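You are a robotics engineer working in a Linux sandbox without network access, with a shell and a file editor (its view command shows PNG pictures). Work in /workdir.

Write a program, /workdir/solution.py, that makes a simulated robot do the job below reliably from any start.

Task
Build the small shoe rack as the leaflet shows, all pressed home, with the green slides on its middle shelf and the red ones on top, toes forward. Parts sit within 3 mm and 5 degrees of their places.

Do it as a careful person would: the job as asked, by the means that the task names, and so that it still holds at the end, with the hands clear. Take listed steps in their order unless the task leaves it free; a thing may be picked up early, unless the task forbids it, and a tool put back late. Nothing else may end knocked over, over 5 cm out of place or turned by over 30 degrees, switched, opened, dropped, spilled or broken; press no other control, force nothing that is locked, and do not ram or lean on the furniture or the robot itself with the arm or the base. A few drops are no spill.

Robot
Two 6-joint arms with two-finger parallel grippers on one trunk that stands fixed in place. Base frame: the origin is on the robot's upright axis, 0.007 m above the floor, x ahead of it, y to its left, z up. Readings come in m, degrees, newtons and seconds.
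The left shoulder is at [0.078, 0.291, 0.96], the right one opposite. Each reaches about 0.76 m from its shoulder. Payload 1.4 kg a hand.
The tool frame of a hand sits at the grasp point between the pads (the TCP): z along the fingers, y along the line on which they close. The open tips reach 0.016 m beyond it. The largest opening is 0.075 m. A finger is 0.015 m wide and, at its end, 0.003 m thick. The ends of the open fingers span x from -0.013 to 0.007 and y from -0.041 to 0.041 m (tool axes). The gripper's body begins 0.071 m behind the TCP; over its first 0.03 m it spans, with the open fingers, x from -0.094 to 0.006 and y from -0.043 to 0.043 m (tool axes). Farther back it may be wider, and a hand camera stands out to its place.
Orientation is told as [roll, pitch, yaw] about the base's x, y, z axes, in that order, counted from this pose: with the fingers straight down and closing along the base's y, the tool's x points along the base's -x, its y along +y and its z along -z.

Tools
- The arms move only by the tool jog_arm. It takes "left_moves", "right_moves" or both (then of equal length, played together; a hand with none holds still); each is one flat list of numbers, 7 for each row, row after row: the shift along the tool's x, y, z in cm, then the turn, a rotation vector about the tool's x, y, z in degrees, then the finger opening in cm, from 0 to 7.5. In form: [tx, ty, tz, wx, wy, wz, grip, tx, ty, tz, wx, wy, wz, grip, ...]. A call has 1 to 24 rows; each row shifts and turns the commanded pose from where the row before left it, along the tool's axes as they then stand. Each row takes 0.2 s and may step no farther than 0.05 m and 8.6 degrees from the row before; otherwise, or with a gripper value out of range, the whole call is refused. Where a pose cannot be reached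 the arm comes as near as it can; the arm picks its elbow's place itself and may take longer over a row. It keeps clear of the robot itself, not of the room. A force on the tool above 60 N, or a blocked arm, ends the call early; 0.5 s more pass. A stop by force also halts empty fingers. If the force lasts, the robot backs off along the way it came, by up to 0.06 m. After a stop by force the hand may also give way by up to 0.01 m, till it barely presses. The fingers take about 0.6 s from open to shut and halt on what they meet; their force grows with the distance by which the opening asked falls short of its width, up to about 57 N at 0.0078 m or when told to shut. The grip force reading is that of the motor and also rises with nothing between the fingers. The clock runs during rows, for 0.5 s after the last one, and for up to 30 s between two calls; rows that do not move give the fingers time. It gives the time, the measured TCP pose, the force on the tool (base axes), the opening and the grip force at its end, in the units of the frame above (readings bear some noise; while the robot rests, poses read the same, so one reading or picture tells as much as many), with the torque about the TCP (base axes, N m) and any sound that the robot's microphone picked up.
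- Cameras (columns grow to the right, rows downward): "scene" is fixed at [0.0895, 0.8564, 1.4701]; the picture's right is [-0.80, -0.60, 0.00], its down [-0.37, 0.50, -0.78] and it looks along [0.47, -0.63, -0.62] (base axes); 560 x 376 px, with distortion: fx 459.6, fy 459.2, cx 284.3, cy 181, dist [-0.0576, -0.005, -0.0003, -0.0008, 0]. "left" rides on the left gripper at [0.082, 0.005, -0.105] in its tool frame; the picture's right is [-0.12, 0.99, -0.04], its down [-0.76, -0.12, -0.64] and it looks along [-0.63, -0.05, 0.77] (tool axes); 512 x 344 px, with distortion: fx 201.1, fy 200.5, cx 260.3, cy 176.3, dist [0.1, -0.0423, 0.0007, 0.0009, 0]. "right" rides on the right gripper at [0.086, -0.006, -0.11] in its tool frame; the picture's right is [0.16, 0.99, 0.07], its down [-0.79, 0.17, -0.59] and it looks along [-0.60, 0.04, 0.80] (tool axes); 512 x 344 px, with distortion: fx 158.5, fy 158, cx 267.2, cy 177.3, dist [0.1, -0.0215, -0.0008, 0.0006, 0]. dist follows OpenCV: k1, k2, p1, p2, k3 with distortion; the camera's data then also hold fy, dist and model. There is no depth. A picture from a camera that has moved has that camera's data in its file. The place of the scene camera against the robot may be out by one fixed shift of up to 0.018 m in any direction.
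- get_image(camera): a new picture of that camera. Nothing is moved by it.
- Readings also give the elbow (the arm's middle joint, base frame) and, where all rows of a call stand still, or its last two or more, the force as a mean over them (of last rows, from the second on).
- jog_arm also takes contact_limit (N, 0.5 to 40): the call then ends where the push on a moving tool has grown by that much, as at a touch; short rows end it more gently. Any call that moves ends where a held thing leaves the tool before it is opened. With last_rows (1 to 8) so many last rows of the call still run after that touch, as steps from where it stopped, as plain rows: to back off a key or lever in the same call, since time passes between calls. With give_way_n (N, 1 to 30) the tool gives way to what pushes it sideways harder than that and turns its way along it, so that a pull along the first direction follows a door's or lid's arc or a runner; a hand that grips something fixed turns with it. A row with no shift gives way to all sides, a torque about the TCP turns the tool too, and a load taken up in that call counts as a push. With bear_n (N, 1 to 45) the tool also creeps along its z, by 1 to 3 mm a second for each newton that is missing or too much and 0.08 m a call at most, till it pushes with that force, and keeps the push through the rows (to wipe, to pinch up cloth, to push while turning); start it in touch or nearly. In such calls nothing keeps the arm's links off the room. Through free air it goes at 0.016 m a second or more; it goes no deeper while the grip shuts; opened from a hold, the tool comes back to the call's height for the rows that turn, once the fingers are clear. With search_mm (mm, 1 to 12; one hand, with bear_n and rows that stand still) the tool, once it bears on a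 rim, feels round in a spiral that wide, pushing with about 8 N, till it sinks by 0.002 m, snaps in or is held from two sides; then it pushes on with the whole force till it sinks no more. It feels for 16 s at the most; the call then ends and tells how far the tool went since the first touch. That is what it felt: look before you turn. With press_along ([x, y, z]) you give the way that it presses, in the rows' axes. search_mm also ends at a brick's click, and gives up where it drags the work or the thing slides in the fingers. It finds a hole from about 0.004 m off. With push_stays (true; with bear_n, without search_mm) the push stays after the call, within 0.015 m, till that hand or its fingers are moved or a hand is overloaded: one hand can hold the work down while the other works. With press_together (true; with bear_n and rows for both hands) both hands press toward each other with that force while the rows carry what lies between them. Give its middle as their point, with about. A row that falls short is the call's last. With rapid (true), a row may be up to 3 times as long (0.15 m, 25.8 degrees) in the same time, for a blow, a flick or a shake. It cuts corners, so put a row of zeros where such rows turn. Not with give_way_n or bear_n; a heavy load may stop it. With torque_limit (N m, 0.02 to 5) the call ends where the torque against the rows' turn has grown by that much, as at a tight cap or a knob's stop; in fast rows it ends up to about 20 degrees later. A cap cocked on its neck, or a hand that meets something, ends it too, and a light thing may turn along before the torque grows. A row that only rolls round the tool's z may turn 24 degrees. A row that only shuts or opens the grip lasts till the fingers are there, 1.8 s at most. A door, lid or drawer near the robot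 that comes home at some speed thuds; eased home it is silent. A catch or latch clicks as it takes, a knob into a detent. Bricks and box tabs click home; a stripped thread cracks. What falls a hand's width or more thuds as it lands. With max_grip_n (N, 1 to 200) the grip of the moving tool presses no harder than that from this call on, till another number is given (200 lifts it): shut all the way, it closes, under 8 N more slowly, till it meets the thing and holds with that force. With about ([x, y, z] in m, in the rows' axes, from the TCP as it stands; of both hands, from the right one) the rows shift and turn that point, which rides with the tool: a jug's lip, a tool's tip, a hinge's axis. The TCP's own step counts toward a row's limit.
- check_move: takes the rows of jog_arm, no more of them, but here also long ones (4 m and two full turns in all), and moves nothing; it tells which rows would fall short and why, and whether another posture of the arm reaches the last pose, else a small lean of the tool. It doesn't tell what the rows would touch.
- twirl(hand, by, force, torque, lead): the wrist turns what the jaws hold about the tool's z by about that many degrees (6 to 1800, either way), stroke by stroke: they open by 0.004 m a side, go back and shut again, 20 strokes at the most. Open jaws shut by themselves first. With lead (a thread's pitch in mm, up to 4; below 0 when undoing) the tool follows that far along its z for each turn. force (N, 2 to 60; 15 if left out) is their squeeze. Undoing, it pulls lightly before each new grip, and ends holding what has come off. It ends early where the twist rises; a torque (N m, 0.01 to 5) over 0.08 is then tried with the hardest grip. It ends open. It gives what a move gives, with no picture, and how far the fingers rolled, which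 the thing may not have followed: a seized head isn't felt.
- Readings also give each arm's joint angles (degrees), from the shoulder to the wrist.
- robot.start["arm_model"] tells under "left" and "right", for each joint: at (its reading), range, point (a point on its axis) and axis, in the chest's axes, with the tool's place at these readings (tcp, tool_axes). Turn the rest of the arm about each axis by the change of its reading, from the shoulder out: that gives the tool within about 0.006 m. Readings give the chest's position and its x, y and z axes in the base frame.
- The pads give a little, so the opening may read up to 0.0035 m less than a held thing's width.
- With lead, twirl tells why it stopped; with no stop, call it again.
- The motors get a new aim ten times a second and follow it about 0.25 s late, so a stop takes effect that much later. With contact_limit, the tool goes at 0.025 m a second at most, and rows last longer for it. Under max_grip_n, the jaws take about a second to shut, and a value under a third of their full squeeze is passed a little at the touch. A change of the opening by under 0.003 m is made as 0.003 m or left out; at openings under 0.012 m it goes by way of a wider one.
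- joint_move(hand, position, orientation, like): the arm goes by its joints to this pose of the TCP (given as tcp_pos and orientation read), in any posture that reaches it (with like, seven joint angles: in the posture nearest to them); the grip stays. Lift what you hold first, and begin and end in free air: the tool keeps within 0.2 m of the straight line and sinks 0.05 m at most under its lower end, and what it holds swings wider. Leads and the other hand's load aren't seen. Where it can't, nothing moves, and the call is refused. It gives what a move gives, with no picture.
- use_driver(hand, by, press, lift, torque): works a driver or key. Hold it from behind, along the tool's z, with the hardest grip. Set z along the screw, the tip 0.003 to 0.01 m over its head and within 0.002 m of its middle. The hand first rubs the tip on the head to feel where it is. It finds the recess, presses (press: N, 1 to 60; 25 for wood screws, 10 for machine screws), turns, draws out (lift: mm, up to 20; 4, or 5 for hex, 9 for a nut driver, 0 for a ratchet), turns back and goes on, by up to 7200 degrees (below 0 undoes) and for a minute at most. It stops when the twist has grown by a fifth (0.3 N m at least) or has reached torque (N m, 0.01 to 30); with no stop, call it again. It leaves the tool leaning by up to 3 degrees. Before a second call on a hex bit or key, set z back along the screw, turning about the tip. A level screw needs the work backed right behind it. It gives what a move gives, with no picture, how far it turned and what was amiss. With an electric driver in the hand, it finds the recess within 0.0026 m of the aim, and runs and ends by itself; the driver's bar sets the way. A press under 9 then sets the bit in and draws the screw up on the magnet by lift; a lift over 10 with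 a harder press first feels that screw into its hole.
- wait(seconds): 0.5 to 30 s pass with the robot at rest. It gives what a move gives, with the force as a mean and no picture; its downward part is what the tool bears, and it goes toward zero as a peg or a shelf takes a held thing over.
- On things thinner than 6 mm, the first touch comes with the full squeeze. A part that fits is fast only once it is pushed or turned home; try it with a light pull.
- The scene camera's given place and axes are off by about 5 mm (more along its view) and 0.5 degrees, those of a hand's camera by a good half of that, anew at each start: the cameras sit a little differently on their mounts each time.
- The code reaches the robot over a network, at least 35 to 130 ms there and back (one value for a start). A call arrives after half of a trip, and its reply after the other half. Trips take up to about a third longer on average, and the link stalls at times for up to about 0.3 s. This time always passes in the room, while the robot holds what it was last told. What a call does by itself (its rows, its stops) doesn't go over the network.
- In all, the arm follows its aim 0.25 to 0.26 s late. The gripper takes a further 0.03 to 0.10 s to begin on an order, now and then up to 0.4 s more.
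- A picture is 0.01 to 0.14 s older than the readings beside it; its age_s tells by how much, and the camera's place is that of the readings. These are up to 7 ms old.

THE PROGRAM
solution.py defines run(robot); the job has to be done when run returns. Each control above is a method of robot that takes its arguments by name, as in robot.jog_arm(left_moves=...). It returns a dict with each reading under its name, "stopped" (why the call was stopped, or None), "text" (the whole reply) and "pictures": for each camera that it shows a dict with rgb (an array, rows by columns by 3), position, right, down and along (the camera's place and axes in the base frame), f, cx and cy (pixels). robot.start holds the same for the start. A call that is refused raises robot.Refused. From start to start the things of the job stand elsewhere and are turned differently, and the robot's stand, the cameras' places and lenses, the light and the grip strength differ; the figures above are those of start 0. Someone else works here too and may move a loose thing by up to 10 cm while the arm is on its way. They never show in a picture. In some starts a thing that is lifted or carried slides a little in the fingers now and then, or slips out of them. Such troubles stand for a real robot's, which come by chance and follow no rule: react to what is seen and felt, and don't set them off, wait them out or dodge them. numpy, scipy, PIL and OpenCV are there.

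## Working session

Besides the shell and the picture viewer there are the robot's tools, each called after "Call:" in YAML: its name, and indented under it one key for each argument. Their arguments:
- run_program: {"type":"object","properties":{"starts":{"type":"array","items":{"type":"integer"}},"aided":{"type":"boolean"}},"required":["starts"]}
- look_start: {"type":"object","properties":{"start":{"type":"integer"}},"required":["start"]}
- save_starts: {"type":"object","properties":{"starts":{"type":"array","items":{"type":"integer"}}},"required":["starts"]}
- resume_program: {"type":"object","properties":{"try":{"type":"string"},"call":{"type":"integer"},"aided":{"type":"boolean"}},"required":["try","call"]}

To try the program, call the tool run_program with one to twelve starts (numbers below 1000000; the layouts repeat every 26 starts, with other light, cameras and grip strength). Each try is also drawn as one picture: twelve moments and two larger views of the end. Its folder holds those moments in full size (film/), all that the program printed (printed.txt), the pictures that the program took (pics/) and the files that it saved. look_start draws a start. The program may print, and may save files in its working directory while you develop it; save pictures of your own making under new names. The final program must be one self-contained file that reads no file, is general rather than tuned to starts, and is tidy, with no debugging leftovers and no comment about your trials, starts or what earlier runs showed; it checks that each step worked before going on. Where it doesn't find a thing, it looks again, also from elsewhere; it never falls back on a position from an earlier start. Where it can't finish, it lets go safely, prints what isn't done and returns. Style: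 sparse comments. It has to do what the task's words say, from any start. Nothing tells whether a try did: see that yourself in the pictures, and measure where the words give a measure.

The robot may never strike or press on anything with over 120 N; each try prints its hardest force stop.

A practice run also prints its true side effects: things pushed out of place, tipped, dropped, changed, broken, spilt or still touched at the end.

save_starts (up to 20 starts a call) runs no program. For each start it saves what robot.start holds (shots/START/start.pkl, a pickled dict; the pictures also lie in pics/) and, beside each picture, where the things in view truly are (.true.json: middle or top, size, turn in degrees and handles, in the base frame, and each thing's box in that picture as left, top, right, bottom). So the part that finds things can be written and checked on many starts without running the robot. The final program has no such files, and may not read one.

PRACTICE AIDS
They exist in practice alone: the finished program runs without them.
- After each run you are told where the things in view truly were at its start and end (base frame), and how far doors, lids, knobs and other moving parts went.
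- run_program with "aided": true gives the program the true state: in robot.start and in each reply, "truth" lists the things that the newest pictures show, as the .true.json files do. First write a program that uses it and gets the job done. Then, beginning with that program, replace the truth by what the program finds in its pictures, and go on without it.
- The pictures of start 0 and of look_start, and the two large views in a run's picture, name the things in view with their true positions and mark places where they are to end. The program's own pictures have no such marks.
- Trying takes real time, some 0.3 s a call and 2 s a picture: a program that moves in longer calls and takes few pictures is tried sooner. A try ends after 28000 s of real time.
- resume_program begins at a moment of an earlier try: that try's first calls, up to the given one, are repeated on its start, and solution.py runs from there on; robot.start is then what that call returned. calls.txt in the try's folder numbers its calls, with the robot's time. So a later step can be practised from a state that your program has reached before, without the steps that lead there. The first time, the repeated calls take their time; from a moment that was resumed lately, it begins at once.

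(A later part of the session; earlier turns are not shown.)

Call:
run_program:
  starts: [0,33]
  aided: true

```text
start 0: the program ran to its end; ended at 18 s after 10 calls; force stops 0; side effects: none; picture: runs/010_start0/film.png
truly, at the start (base frame, m): small blue shelf middle [0.548, 0.076, 0.759], turned -88.0 degrees; small green slide middle [0.398, 0.409, 0.769], turned 28.0 degrees; small green slide middle [0.543, 0.46, 0.769], turned -178.0 degrees; small red slide middle [0.446, -0.338, 0.769], turned 9.0 degrees; small red slide middle [0.615, -0.324, 0.769], turned 12.0 degrees; small cream shelf middle [0.532, -0.166, 0.759], turned 0.0 degrees; small pink shelf middle [0.466, 0.303, 0.759], turned -165.0 degrees; short tube middle [0.405, -0.053, 0.811], turned 18.0 degrees; short tube middle [0.359, -0.055, 0.811], turned 171.0 degrees; short tube middle [0.402, 0.014, 0.811], turned 82.0 degrees; short tube middle [0.356, 0.012, 0.811], turned -16.0 degrees; short tube middle [0.399, 0.081, 0.811], turned -179.0 degrees; short tube middle [0.353, 0.079, 0.811], turned 3.0 degrees; short tube middle [0.396, 0.148, 0.811], turned -175.0 degrees; short tube middle [0.35, 0.146, 0.811], turned -59.0 degrees; tube block middle [0.378, 0.047, 0.757], turned 93.0 degrees
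truly, at the end (base frame, m): small blue shelf middle [0.548, 0.076, 0.759], turned -88.0 degrees; small green slide middle [0.398, 0.409, 0.769], turned 28.0 degrees; small green slide middle [0.543, 0.46, 0.769], turned -178.0 degrees; small red slide middle [0.446, -0.338, 0.769], turned 9.0 degrees; small red slide middle [0.615, -0.324, 0.769], turned 12.0 degrees; small cream shelf middle [0.532, -0.166, 0.759], turned 0.0 degrees; small pink shelf middle [0.466, 0.303, 0.759], turned -165.0 degrees; short tube middle [0.405, -0.053, 0.811], turned 18.0 degrees; short tube middle [0.359, -0.055, 0.811], turned 171.0 degrees; short tube middle [0.402, 0.014, 0.811], turned 82.0 degrees; short tube middle [0.356, 0.012, 0.811], turned -16.0 degrees; short tube middle [0.399, 0.081, 0.811], turned -179.0 degrees; short tube middle [0.353, 0.079, 0.811], turned 3.0 degrees; short tube middle [0.396, 0.148, 0.811], turned -175.0 degrees; short tube middle [0.35, 0.146, 0.811], turned -59.0 degrees; tube block middle [0.378, 0.047, 0.757], turned 93.0 degrees
[  12.5]   view 4 left sh1(556,0.99,0.5) sh2(538,0.94,0.3) sh1(556,0.99,0.1) sh2(537,0.94,0.2) re6(99,0.78,0.7) re7(105,0.78,1.2)
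[  12.5]   view 5 right sh1(579,0.99,0.9) sh2(538,1.00,0.9) sh0(386,0.97,0.6) sh0(386,0.97,0.2) sh1(579,0.99,0.2) sh2(538,1.00,0.2) !BL3(34,0.39,0.8) S:tu3=False gr4(74,0.90,0.6) gr5(113,0.89,0.5) re6(85,0.90,0.7)
[  16.7]   view 6 left sh0(583,0.99,0.4) sh1(567,0.99,0.3) sh2(237,0.97,0.5) sh0(582,0.99,0.2) sh1(564,0.98,0.2) sh2(238,0.97,0.1) !BL3(32,0.52,4.8) S:tu3=65,1.00 gr4(116,0.98,0.8)
[  16.7]   view 7 right sh2(516,1.00,0.4) sh1(555,0.97,0.5) sh1(556,0.97,0.1) sh2(516,1.00,0.2) BL3(52,0.62,0.6) re6(113,0.99,0.6) re7(123,0.99,0.6)
pin [-4. -3.  5.] 0.5 | blu [-4. -0.  5.] -0.1 | cre [-3.  2.  4.] -0.2 | tub [-2. -1.  4.] -0.1 | gre [-3. -3.  5.] 0.1 | gre [-6. -4.  3.] -0.1 | red [-5.  4.  2.] -0.1 | red [-1.  4.  4.] -0.1 size 0.9519 cpu 10.790705334

start 33: the program ran to its end; ended at 21 s after 11 calls; force stops 0; side effects: none; picture: runs/010_start33/film.png
truly, at the start (base frame, m): small blue shelf middle [0.552, -0.068, 0.767], turned -71.0 degrees; small green slide middle [0.426, -0.48, 0.776], turned 39.0 degrees; small green slide middle [0.539, 0.323, 0.776], turned 20.0 degrees; small red slide middle [0.378, 0.284, 0.776], turned 171.0 degrees; small red slide middle [0.727, -0.423, 0.776], turned 4.0 degrees; small cream shelf middle [0.472, 0.172, 0.767], turned -163.0 degrees; small pink shelf middle [0.524, -0.311, 0.767], turned -161.0 degrees; short tube middle [0.415, -0.195, 0.817], turned -93.0 degrees; short tube middle [0.371, -0.2, 0.817], turned -144.0 degrees; short tube middle [0.408, -0.131, 0.817], turned -152.0 degrees; short tube middle [0.364, -0.135, 0.817], turned -7.0 degrees; short tube middle [0.402, -0.066, 0.817], turned 72.0 degrees; short tube middle [0.357, -0.071, 0.817], turned -176.0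 degrees; short tube middle [0.395, -0.002, 0.817], turned 161.0 degrees; short tube middle [0.351, -0.006, 0.817], turned 52.0 degrees; tube block middle [0.383, -0.101, 0.765], turned 96.0 degrees
truly, at the end (base frame, m): small blue shelf middle [0.552, -0.068, 0.767], turned -71.0 degrees; small green slide middle [0.426, -0.48, 0.776], turned 39.0 degrees; small green slide middle [0.539, 0.323, 0.776], turned 20.0 degrees; small red slide middle [0.378, 0.284, 0.776], turned 171.0 degrees; small red slide middle [0.727, -0.423, 0.776], turned 4.0 degrees; small cream shelf middle [0.472, 0.172, 0.767], turned -163.0 degrees; small pink shelf middle [0.524, -0.311, 0.767], turned -161.0 degrees; short tube middle [0.415, -0.195, 0.817], turned -93.0 degrees; short tube middle [0.371, -0.2, 0.817], turned -144.0 degrees; short tube middle [0.408, -0.131, 0.817], turned -152.0 degrees; short tube middle [0.364, -0.135, 0.817], turned -7.0 degrees; short tube middle [0.402, -0.066, 0.817], turned 72.0 degrees; short tube middle [0.357, -0.071, 0.817], turned -176.0 degrees; short tube middle [0.395, -0.002, 0.817], turned 161.0 degrees; short tube middle [0.351, -0.006, 0.817], turned 52.0 degrees; tube block middle [0.383, -0.101, 0.765], turned 96.0 degrees
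sh1(428,1.00,0.7) sh0(321,0.86,0.7) sh0(322,0.87,0.2) sh1(427,1.00,0.2) sh2(575,0.98,0.2) S:tu3=85,1.00 gr4(59,0.95,0.6) gr5(89,0.91,0.5) re7(106,0.87,0.6)
[  14.7]   view 6 right sh2(584,0.99,0.5) sh1(546,1.00,0.3) sh0(375,1.00,0.7) sh0(375,1.00,0.2) sh1(546,1.00,0.1) sh2(584,0.99,0.1) BL3(74,0.99,0.4) gr4(109,0.96,0.4) re6(116,0.85,0.5) re7(88,0.81,1.0)
[  20.2]   view 7 left sh1(577,0.99,0.3) sh2(557,0.97,0.2) sh1(575,0.99,0.1) sh2(557,0.97,0.1) gr4(96,0.91,0.8) re6(123,0.96,0.3)
[  20.2]   view 8 right sh0(562,0.99,0.5) sh2(517,0.99,0.8) sh1(256,0.98,0.6) sh0(564,0.99,0.2) sh1(255,0.98,0.2) sh2(516,0.99,0.1) BL3(85,0.80,0.2) gr5(130,0.96,0.4) re7(106,0.98,0.4)
pin [-3. -1. -2.] -0.2 | cre [-3. -0. -3.] -0.5 | blu [-2. -1. -3.] -0.3 | tub [-3. -0. -3.] -0.0 | gre [-2. -1. -3.] -0.0 | gre [-3. -0. -2.] -0.1 | red [-2.  0. -3.] -0.9 | red [-5. -2. -4.] 0.3 size 0.9275 cpu 13.306238236
```

```bash
cd /workdir && for d in runs/010*; do grep . $d/printed.txt; done; ls runs/010_start0
```

```text
[   5.5]   view 1 scene sh0(579,0.98,0.2) sh1(251,0.98,0.1) sh0(578,0.98,0.1) sh1(251,0.98,0.1) S:sh2=False BL3(49,0.86,0.3) gr4(126,0.95,0.3) gr5(111,0.93,0.3) S:re6=False S:re7=False
[   5.5]   view 2 left sh0(506,1.00,1.7) sh1(585,0.99,0.6) sh0(505,1.00,0.1) sh1(584,0.99,0.3) S:sh2=416,0.98 gr4(52,0.96,0.6) gr5(111,1.00,0.8) S:re6=False S:re7=False
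[   5.5]   view 3 right sh2(583,1.00,1.0) sh1(511,0.96,0.3) sh0(192,0.95,0.4) sh0(193,0.95,0.2) sh1(510,0.96,0.2) sh2(582,1.00,0.1) BL3(47,0.82,4.8) !gr5(0,0.00,0.0) S:gr5=False S:re6=99,0.97 S:re7=111,0.92
[  12.5]   view 4 left sh1(556,0.99,0.5) sh2(538,0.94,0.3) sh1(556,0.99,0.1) sh2(537,0.94,0.2) re6(99,0.78,0.7) re7(105,0.78,1.2)
[  12.5]   view 5 right sh1(579,0.99,0.9) sh2(538,1.00,0.9) sh0(386,0.97,0.6) sh0(386,0.97,0.2) sh1(579,0.99,0.2) sh2(538,1.00,0.2) !BL3(34,0.39,0.8) S:tu3=False gr4(74,0.90,0.6) gr5(113,0.89,0.5) re6(85,0.90,0.7)
[  16.7]   view 6 left sh0(583,0.99,0.4) sh1(567,0.99,0.3) sh2(237,0.97,0.5) sh0(582,0.99,0.2) sh1(564,0.98,0.2) sh2(238,0.97,0.1) !BL3(32,0.52,4.8) S:tu3=65,1.00 gr4(116,0.98,0.8)
[  16.7]   view 7 right sh2(516,1.00,0.4) sh1(555,0.97,0.5) sh1(556,0.97,0.1) sh2(516,1.00,0.2) BL3(52,0.62,0.6) re6(113,0.99,0.6) re7(123,0.99,0.6)
pin [-4. -3.  5.] 0.5 | blu [-4. -0.  5.] -0.1 | cre [-3.  2.  4.] -0.2 | tub [-2. -1.  4.] -0.1 | gre [-3. -3.  5.] 0.1 | gre [-6. -4.  3.] -0.1 | red [-5.  4.  2.] -0.1 | red [-1.  4.  4.] -0.1 size 0.9519 cpu 10.790705334
[   6.4]   view 1 scene sh0(460,0.94,0.2) sh1(101,1.00,0.2) sh0(462,0.95,0.1) sh1(98,0.99,0.1) S:sh2=457,0.94 S:tu3=False gr4(105,0.97,0.3) S:gr5=False !re6(69,0.99,0.3) S:re6=70,0.99 S:re7=False
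[   6.4]   view 2 left sh1(587,0.99,1.0) sh2(538,0.96,0.4) sh0(137,0.95,0.4) sh0(137,0.95,0.2) sh1(586,0.99,0.2) sh2(541,0.96,0.1) S:tu3=False gr4(115,0.99,0.9) S:gr5=False re6(106,0.98,0.4) S:re7=False
[   6.4]   view 3 right sh0(585,0.99,0.9) sh2(552,0.98,0.5) sh1(405,0.90,0.3) sh0(585,0.99,0.1) sh1(406,0.90,0.1) sh2(549,0.98,0.1) S:tu3=False gr4(83,0.83,1.2) S:gr5=124,0.96 S:re7=62,0.98
[  14.7]   view 4 scene sh0(474,0.96,0.2) sh2(372,0.92,0.1) sh1(189,0.99,0.2) sh0(474,0.96,0.1) sh1(190,1.00,0.1) sh2(376,0.93,0.1) S:tu3=False gr4(101,0.92,0.2) !gr5(84,0.69,0.6) S:gr5=False re6(102,0.98,0.3) re7(95,0.86,0.8)
[  14.7]   view 5 left sh2(575,0.98,0.5) sh1(428,1.00,0.7) sh0(321,0.86,0.7) sh0(322,0.87,0.2) sh1(427,1.00,0.2) sh2(575,0.98,0.2) S:tu3=85,1.00 gr4(59,0.95,0.6) gr5(89,0.91,0.5) re7(106,0.87,0.6)
[  14.7]   view 6 right sh2(584,0.99,0.5) sh1(546,1.00,0.3) sh0(375,1.00,0.7) sh0(375,1.00,0.2) sh1(546,1.00,0.1) sh2(584,0.99,0.1) BL3(74,0.99,0.4) gr4(109,0.96,0.4) re6(116,0.85,0.5) re7(88,0.81,1.0)
[  20.2]   view 7 left sh1(577,0.99,0.3) sh2(557,0.97,0.2) sh1(575,0.99,0.1) sh2(557,0.97,0.1) gr4(96,0.91,0.8) re6(123,0.96,0.3)
[  20.2]   view 8 right sh0(562,0.99,0.5) sh2(517,0.99,0.8) sh1(256,0.98,0.6) sh0(564,0.99,0.2) sh1(255,0.98,0.2) sh2(516,0.99,0.1) BL3(85,0.80,0.2) gr5(130,0.96,0.4) re7(106,0.98,0.4)
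pin [-3. -1. -2.] -0.2 | cre [-3. -0. -3.] -0.5 | blu [-2. -1. -3.] -0.3 | tub [-3. -0. -3.] -0.0 | gre [-2. -1. -3.] -0.0 | gre [-3. -0. -2.] -0.1 | red [-2.  0. -3.] -0.9 | red [-5. -2. -4.] 0.3 size 0.9275 cpu 13.306238236
calls.txt
end.pkl
film
film.png
o001.jpg
o002.jpg
o003.jpg
o004.jpg
o005.jpg
o006.jpg
o007.jpg
pics
printed.txt
solution.py
start.pkl
v001.pkl
v002.pkl
v003.pkl
v004.pkl
v005.pkl
v006.pkl
v007.pkl
```

```bash
cd /workdir && ls && wc -l src/* && cat src/kin.py src/shapes.py
```

```text
dev.py
old
pics
runs
shots
solution.py
src
start0
t1.py
t2.py
tr.py
v
x_survey.py
  175 src/arms.py
  157 src/cam.py
   61 src/devhooks.py
  185 src/kin.py
  174 src/shapes.py
   64 src/survey.py
  371 src/world.py
 1187 total
import itertools

import cv2
import numpy as np
from scipy.spatial.transform import Rotation

# ---------------------------------------------------------------- poses

UP = np.array([0.0, 0.0, 1.0])
DOWN_TOOL = np.diag([-1.0, 1.0, -1.0])
SIDE = {"left": 1.0, "right": -1.0}
OTHER = {"left": "right", "right": "left"}


def rot(v):
    v = np.asarray(v, float)
    if v.ndim == 1:
        return cv2.Rodrigues(v)[0]
    return Rotation.from_rotvec(v.reshape(-1, 3)).as_matrix().reshape(v.shape + (3,))


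def rotvec(R):
    return Rotation.from_matrix(R).as_rotvec()


def about(axis, deg):
    a = np.radians(deg)
    i, j = (axis + 1) % 3, (axis + 2) % 3
    R = np.zeros(np.shape(a) + (3, 3))
    R[..., axis, axis] = 1
    R[..., i, i] = R[..., j, j] = np.cos(a)
    R[..., j, i] = np.sin(a)
    R[..., i, j] = -R[..., j, i]
    return R


def rx(deg):
    return about(0, deg)


def ry(deg):
    return about(1, deg)


def rz(deg):
    return about(2, deg)


def pose(R, p=(0, 0, 0)):
    T = np.zeros(np.broadcast_shapes(np.shape(R)[:-2], np.shape(p)[:-1]) + (4, 4))
    T[..., :3, :3], T[..., :3, 3], T[..., 3, 3] = R, p, 1
    return T


def shift(x=0.0, y=0.0, z=0.0):
    return pose(np.eye(3), np.stack(np.broadcast_arrays(x, y, z), -1))


def twist(x):
    return pose(rot(x[..., 3:6]), x[..., :3])


def untwist(T):
    return np.concatenate([T[..., :3, 3], rotvec(T[..., :3, :3])], -1)


inv = np.linalg.inv


def apply(T, P):
    """Points P carried by a pose, or by each of a stack of poses."""
    if T.ndim == 2:
        return np.asarray(P) @ T[:3, :3].T + T[:3, 3]
    return P @ np.swapaxes(T[..., :3, :3], -1, -2) + T[..., None, :3, 3]


def scaled(T, s):
    return pose(T[..., :3, :3], T[..., :3, 3] * s)


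def length(v):
    return np.linalg.norm(v, axis=-1)


def unit(v):
    return v / np.maximum(length(v), 1e-12)[..., None]


def yaw_of(T):
    return np.degrees(np.arctan2(T[..., 1, 0], T[..., 0, 0]))


def tilt_of(T):
    return np.degrees(np.arccos(np.clip(T[..., 2, 2], -1, 1)))


def wrap(deg, period=360.0):
    return (deg + period / 2) % period - period / 2


def gap(A, B):
    """Distance (m) and angle (degrees) between two poses."""
    cos = ((A[..., :3, :3] * B[..., :3, :3]).sum((-1, -2)) - 1) / 2
    return length(A[..., :3, 3] - B[..., :3, 3]), np.degrees(np.arccos(np.clip(cos, -1, 1)))


def blend(A, B, t):
    t = np.asarray(t, float)[..., None]
    turn = rotvec(A[:3, :3].T @ B[:3, :3])
    return pose(A[:3, :3] @ rot(turn * t), A[:3, 3] + t * (B[:3, 3] - A[:3, 3]))


def tool_axes(heading, tilt):
    """Fingers down, then leaning by tilt towards the heading; they close level."""
    return rz(heading) @ ry(-np.asarray(tilt, float)) @ DOWN_TOOL


def combinations(*values):
    return [a.ravel() for a in np.meshgrid(*values, indexing="ij")]


# ---------------------------------------------------------------- arm geometry

SHOULDER_Z, UPPER_ARM, WRIST_LINK = 0.96, 0.264, 0.074
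FOREARM, FOREARM_BEND = np.hypot(0.245, 0.06), np.arctan2(0.06, 0.245)
TCP_FROM_WRIST = np.array([0.044, 0.0, 0.1663])
JOINT_LOW = np.array([-148.0, -88, 2, -88, -88, -118])
JOINT_HIGH = np.array([148.0, 118, 175, 88, 88, 118])
LEVEL_TOOL = np.array([[0.0, 0, 1], [0, 1, 0], [-1, 0, 0]])


def arm_base(hand):
    return np.array([0.06, 0.3 * SIDE[hand], SHOULDER_Z])


def bearing(hand, p):
    d = p - arm_base(hand)
    return np.degrees(np.arctan2(d[..., 1], d[..., 0]))


def forward(hand, q):
    """Tool pose, and a point on each joint's axis and that axis."""
    q = np.moveaxis(np.asarray(q, float), -1, 0)
    swing = rz(q[0])
    shoulder = arm_base(hand) + 0.02 * swing[..., 0]
    elbow = shoulder + UPPER_ARM * (swing @ ry(q[1]))[..., 2]
    fore = elbow + swing @ ry(q[1] + q[2] - 90) @ [0.245, 0, 0.06]
    link = swing @ ry(q[1] + q[2] + q[3] - 90)
    wrist = fore + WRIST_LINK * link[..., 0]
    R = link @ rz(q[4]) @ rx(q[5]) @ LEVEL_TOOL
    points = np.stack([shoulder - 0.02 * swing[..., 0], shoulder, elbow, fore, wrist, wrist], -2)
    axes = np.stack([swing[..., 2], swing[..., 1], swing[..., 1], swing[..., 1], link[..., 2], R[..., 2]], -2)
    return pose(R, wrist + R @ TCP_FROM_WRIST), points, axes


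def inverse(hand, T):
    """Joint angles for tool poses and the room (degrees, 1 for 1 mm of reach) that they leave."""
    w = T[..., :3, 3] - T[..., :3, :3] @ TCP_FROM_WRIST - arm_base(hand)
    swing = np.degrees(np.arctan2(w[..., 1], w[..., 0]))
    M = rz(-swing) @ T[..., :3, :3] @ LEVEL_TOOL.T
    pitch = np.arctan2(-M[..., 2, 0], M[..., 0, 0])
    r = length(w[..., :2]) - 0.02 - WRIST_LINK * np.cos(pitch)
    h = w[..., 2] + WRIST_LINK * np.sin(pitch)
    d = np.hypot(r, h)
    bend = np.arccos(np.clip((d * d - UPPER_ARM ** 2 - FOREARM ** 2) / (2 * UPPER_ARM * FOREARM), -1, 1))
    lean = np.arctan2(r, h) - np.arctan2(FOREARM * np.sin(bend), UPPER_ARM + FOREARM * np.cos(bend))
    bend = bend + FOREARM_BEND
    q = np.degrees(np.stack([np.radians(swing), lean, bend, pitch - lean - bend + np.pi / 2,
                             np.arcsin(np.clip(M[..., 1, 0], -1, 1)), np.arctan2(-M[..., 1, 2], M[..., 1, 1])], -1))
    return q, np.minimum(np.minimum(q - JOINT_LOW, JOINT_HIGH - q).min(-1), 1000 * (UPPER_ARM + FOREARM - d))


def jacobian(hand, q):
    T, points, axes = forward(hand, q)
    return np.concatenate([np.cross(axes, T[:3, 3] - points), axes], 1).T


def read_pose(reply, hand):
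    R = Rotation.from_euler("xyz", reply[hand + "_orientation"], degrees=True).as_matrix()
    return pose(R @ DOWN_TOOL, reply[hand + "_tcp_pos"])


def read_joints(reply, hand):
    a, s = reply[hand + "_joint angles"], SIDE[hand]
    return np.array([-s * a[0], a[1], a[3], a[4], s * (a[5] - 90), -s * a[6]])


# ---------------------------------------------------------------- shapes, at their nominal size

SHELF_HALF, SHELF_HEIGHT, PLATE, SKIRT = np.array([0.1476, 0.0726]), 0.030, 0.004, 0.017
BOSS_AT, BOSS_RADIUS, SOCKET_RADIUS, SOCKET_DEPTH = np.array([0.1376, 0.0625]), 0.0124, 0.0084, 0.012
CORNERS = np.array([[-1, 1, 0], [1, 1, 0], [-1, -1, 0], [1, -1, 0]]) * np.r_[BOSS_AT, 0]
SLOT_PITCH, RIM_AT = np.array([0.0564, 0.0255]), 0.0659
TUBE_RADIUS, TUBE_LENGTH = 0.008, 0.127
STOREY = TUBE_LENGTH + SHELF_HEIGHT - 2 * SOCKET_DEPTH
BLOCK_HALF, BLOCK_HEIGHT = np.array([0.13, 0.042]), 0.026
BLOCK_HOLES = np.array([[x, y, 0.006] for x in (-0.105, -0.035, 0.035, 0.105) for y in (-0.024, 0.024)])
SLIDE_HALF, SLIDE_HEIGHT, SOLE, STRAP = np.array([0.0675, 0.0285]), 0.0505, 0.015, (-0.004, 0.0384)
SLIDE_AT = 0.056


def ring(radius, z, n=24):
    a = np.linspace(0, 2 * np.pi, n, endpoint=False)
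    return np.stack([radius * np.cos(a), radius * np.sin(a), np.full(n, z)], 1)


def box_corners(low, high):
    return np.array(list(itertools.product(*zip(low, high))), float)


def silhouette(pieces, eye, step):
    """Outline of convex pieces seen from eye. Rows: point, tangent, outward direction, wall depth."""
    ahead = unit(np.vstack(pieces).mean(0) - eye)
    across = np.linalg.svd(ahead[None])[2][1:]

    def flat(P):
        return np.float32(1000 * (P - eye) @ across.T / np.maximum((P - eye) @ ahead, 1e-3)[:, None])

    hulls = [piece[cv2.convexHull(flat(piece), returnPoints=False)[:, 0]] for piece in pieces]
    rows = []
    for hull in hulls:
        sides = np.roll(hull, -1, 0) - hull
        run = np.r_[0, np.cumsum(length(np.cross(sides, unit(hull - eye))))]
        at = np.interp(np.arange(step / 2, run[-1], step), run, np.arange(len(run)))
        k = at.astype(int)
        P = hull[k] + (at - k)[:, None] * sides[k]
        out = unit(np.cross(sides[k], P - eye))
        out *= np.sign((out * (P - hull.mean(0))).sum(1))[:, None]
        keep = np.ones(len(P), bool)
        for other in (flat(h) for h in hulls if h is not hull):
            a, b = flat(P + 0.0005 * out)[:, None] - other, np.roll(other, -1, 0) - other
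            turn = a[..., 0] * b[:, 1] - a[..., 1] * b[:, 0]
            keep &= (turn > 0).any(1) & (turn < 0).any(1)
        rows.append(np.c_[P, unit(sides[k]), out, np.zeros(len(P))][keep])
    return np.vstack(rows)


def shelf_pattern():
    """Edges of a shelf's top face, in the rows of silhouette."""
    rows = []

    def line(a, b, out, n, wall=PLATE):
        rows.extend([*np.add(a, t * np.subtract(b, a)), *out, wall] for t in (np.arange(n) + 0.5) / n)

    def arc(centre, radius, a, b, n, way, wall=PLATE):
        for u in rz(a + (b - a) * (np.arange(n) + 0.5) / n)[:, :2, 0]:
            rows.append([*(centre + radius * u), *(way * u), wall])

    long, wide, fillet = 0.0239, 0.00815, 0.0074
    for x, y in np.array(list(itertools.product(range(-1, 2), range(-2, 3)))) * SLOT_PITCH:
        line((x, y + wide), (x + long - fillet, y + wide), (0, -1), 3)
        arc((x + long - fillet, y + wide - fillet), fillet, 0, 90, 3, -1)
    fan = np.array([0.0868, 0])
    for inner, outer, a, b in ((0.0105, 0.0253, 0, 90), (0.0343, 0.0493, 0, 45), (0.0343, 0.0493, 45, 90)):
        arc(fan, outer, a + (b - a) / 4, b - (b - a) / 4, 4, -1)
        if b - a < 90:
            arc(fan, inner, a + 14, b - 14, 2, 1)
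        for angle, way in ((a, 1), (b, -1)):
            u, v = rz(angle)[:2, 0], way * rz(angle)[:2, 1]
            line(fan + u * (inner + 0.004) + v * 0.0038, fan + u * (outer - 0.004) + v * 0.0038, v, 2)
    line((0, SHELF_HALF[1]), (0.128, SHELF_HALF[1]), (0, 1), 16, SKIRT)
    line((SHELF_HALF[0], 0), (SHELF_HALF[0], 0.053), (1, 0), 8, SKIRT)
    arc(BOSS_AT, BOSS_RADIUS, -25, 115, 6, 1, SHELF_HEIGHT)
    x, y, u, v, wall = np.vstack([np.array(rows) * [i, j, i, j, 1] for i in (1, -1) for j in (1, -1)]).T
    return np.stack([x, y, 0 * x, -v, u, 0 * x, u, v, 0 * x, wall], 1)


def slide_pieces():
    arc = rz(np.arange(0, 91, 10))[:, :2, 0]
    outline = np.vstack([[-0.0445, 0] + arc * [-0.023, 0.0227], [0.0365, 0] + arc * [0.031, 0.0266]])
    sole = [[x, side * y, z] for x, y in outline for side in (1, -1) for z in (SOLE - 0.0015, SOLE)]
    strap = [[x, side * 0.0274 * y, 0.0094 + rise * z] for y, z in arc ** 0.83 for side in (1, -1)
             for x, rise in zip(STRAP, (0.0418, 0.0331))]
    return [np.array(sole), np.array(strap)]


class Shape:
    """Edges to look for, and boxes (low, high corner) that hide or stop other things."""

    def __init__(self, pieces, step, inset, boxes, pattern=None):
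        self.pieces, self.step, self.inset, self.pattern = pieces, step, inset, pattern
        self.boxes = np.array(boxes, float)
        self.middle = (self.boxes[:, 0].min(0) + self.boxes[:, 1].max(0)) / 2
        grids = [combinations(*[np.linspace(a, b, int((b - a) / 0.03) + 2) for a, b in box.T]) for box in self.boxes]
        self.points = np.vstack([np.stack(g, 1) for g in grids])

    def edges(self, eye):
        if self.pattern is not None and eye[2] > 0.12 * length(eye):
            return self.pattern
        return silhouette(self.pieces, eye, self.step)


PLATE_BOX = [[*-SHELF_HALF, -SKIRT], [*SHELF_HALF, 0]]
BLOCK_BOX = [[*-BLOCK_HALF, 0], [*BLOCK_HALF, BLOCK_HEIGHT]]
BOSS = np.vstack([ring(BOSS_RADIUS, 0), ring(BOSS_RADIUS, -SHELF_HEIGHT)])
SHELF = Shape([box_corners(*PLATE_BOX)] + [c + BOSS for c in CORNERS], 0.003, 0.0035,
              [PLATE_BOX] + [[c - [0.011, 0.011, SHELF_HEIGHT], c + [0.011, 0.011, 0]] for c in CORNERS], shelf_pattern())
TUBE = Shape([np.vstack([ring(TUBE_RADIUS, 0), ring(TUBE_RADIUS, TUBE_LENGTH)])], 0.002, 0.002,
             [[[-0.0075, -0.0075, 0], [0.0075, 0.0075, TUBE_LENGTH]]])
BLOCK = Shape([box_corners(*BLOCK_BOX)[1::2]], 0.004, 0.005, [BLOCK_BOX])
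SLIDE = Shape(slide_pieces(), 0.0025, 0.005, [[[-SLIDE_HALF[0], -0.022, 0], [SLIDE_HALF[0], 0.022, SOLE]],
                                             [[STRAP[0], -0.027, 0], [STRAP[1], 0.027, 0.032]],
                                             [[STRAP[0], -0.018, 0], [STRAP[1], 0.018, SLIDE_HEIGHT]]])

# A finger's sections along the tool's z: where its back edge lies and how thick it is at its front.
FINGER_Z = np.array([-0.072, -0.056, -0.040, -0.020, -0.008, 0.0, 0.007, 0.013, 0.016])
FINGER_BACK = np.array([-0.068, -0.056, -0.0437, -0.0304, -0.023, -0.0178, -0.0114, -0.0059, -0.002])
FINGER_THICK = np.array([0.029, 0.028, 0.0198, 0.0111, 0.0069, 0.0057, 0.0045, 0.0034, 0.003])
FINGER_FRONT = 0.005
FINGERTIP = np.array([0.003, 0, 0.016])


def finger_edges(width):
    z = np.linspace(-0.039, 0.0125, 24)
    rows = []
    for side in (1, -1):
        back = np.stack([np.interp(z, FINGER_Z, FINGER_BACK), 0 * z + side * width / 2, z], 1)
        outer = np.stack([0 * z + FINGER_FRONT, side * (width / 2 + np.interp(z, FINGER_Z, FINGER_THICK)), z], 1)
        for P, way in ((back, -side), (outer, side)):
            rows.append(np.c_[P, unit(np.gradient(P, axis=0)), np.tile([0, way, 0, 0], (len(z), 1))])
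        rows.append([[0.0043, side * (width / 2 + 0.0013), 0.016, 0, 1, 0, 0.6, 0, 0.8, 0]] * 3)
    return np.vstack(rows)


def hand_pieces(width):
    """Convex pieces of a hand that its own camera sees."""
    pieces = [box_corners((-0.094, -0.052, -0.094), (0.006, 0.052, -0.066)),
              box_corners((-0.08, -0.04, -0.16), (-0.004, 0.04, -0.09))]
    for side in (1, -1):
        y = side * width / 2
        cuts = np.array([[[back, y, z], [FINGER_FRONT, y, z], [FINGER_FRONT, y + side * thick, z]]
                         for z, back, thick in zip(FINGER_Z, FINGER_BACK, FINGER_THICK)])
        pieces += [cuts[:4].reshape(-1, 3), cuts[3:].reshape(-1, 3)]
    return pieces


def hand_balls(width, camera):
    """Balls (x, y, z, radius) that fill a hand."""
    balls = []
    for z in (0.0135, 0.005, -0.006, -0.019, -0.035, -0.057):
        back, thick = np.interp(z, FINGER_Z, FINGER_BACK), np.interp(z, FINGER_Z, FINGER_THICK)
        for x, r in ((FINGER_FRONT - thick / 2, thick / 2), (back / 2, thick / 3), (back + thick / 4, thick / 4)):
            balls += [[x, side * (width / 2 + r), z, r + 0.001] for side in (1, -1)]
    balls += [[x, y, -0.085, 0.018] for x in (-0.08, -0.044, -0.008) for y in (-0.034, 0, 0.034)]
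    balls += [[-0.044, 0, z, 0.036] for z in (-0.11, -0.14)]
    balls += [[*(camera + [0.006, 0, -0.008]), 0.021]]
    balls += [[x, 0, -0.112, 0.01] for x in (0.01, 0.035, 0.06)]
    return np.array(balls)


def link_balls(joints, axes):
    """Centres and radii of balls that fill an arm's links."""
    _, shoulder, elbow, fore, wrist, _ = np.moveaxis(joints, -2, 0)
    ahead, motor = unit(fore - elbow), 0.06 * axes[..., 4, :]
    crook = elbow + 0.045 * ahead + 0.05 * np.cross(ahead, axes[..., 1, :])
    centres = [shoulder + t * (elbow - shoulder) for t in (0, 0.25, 0.5, 0.75, 1)]
    centres += [crook + t * (fore - crook) for t in (0, 0.25, 0.5, 0.75, 1)]
    centres += [wrist, wrist + motor, (fore + wrist) / 2 + motor]
    return np.stack(centres, -2), np.array([0.046] * 7 + [0.04] * 6)
```

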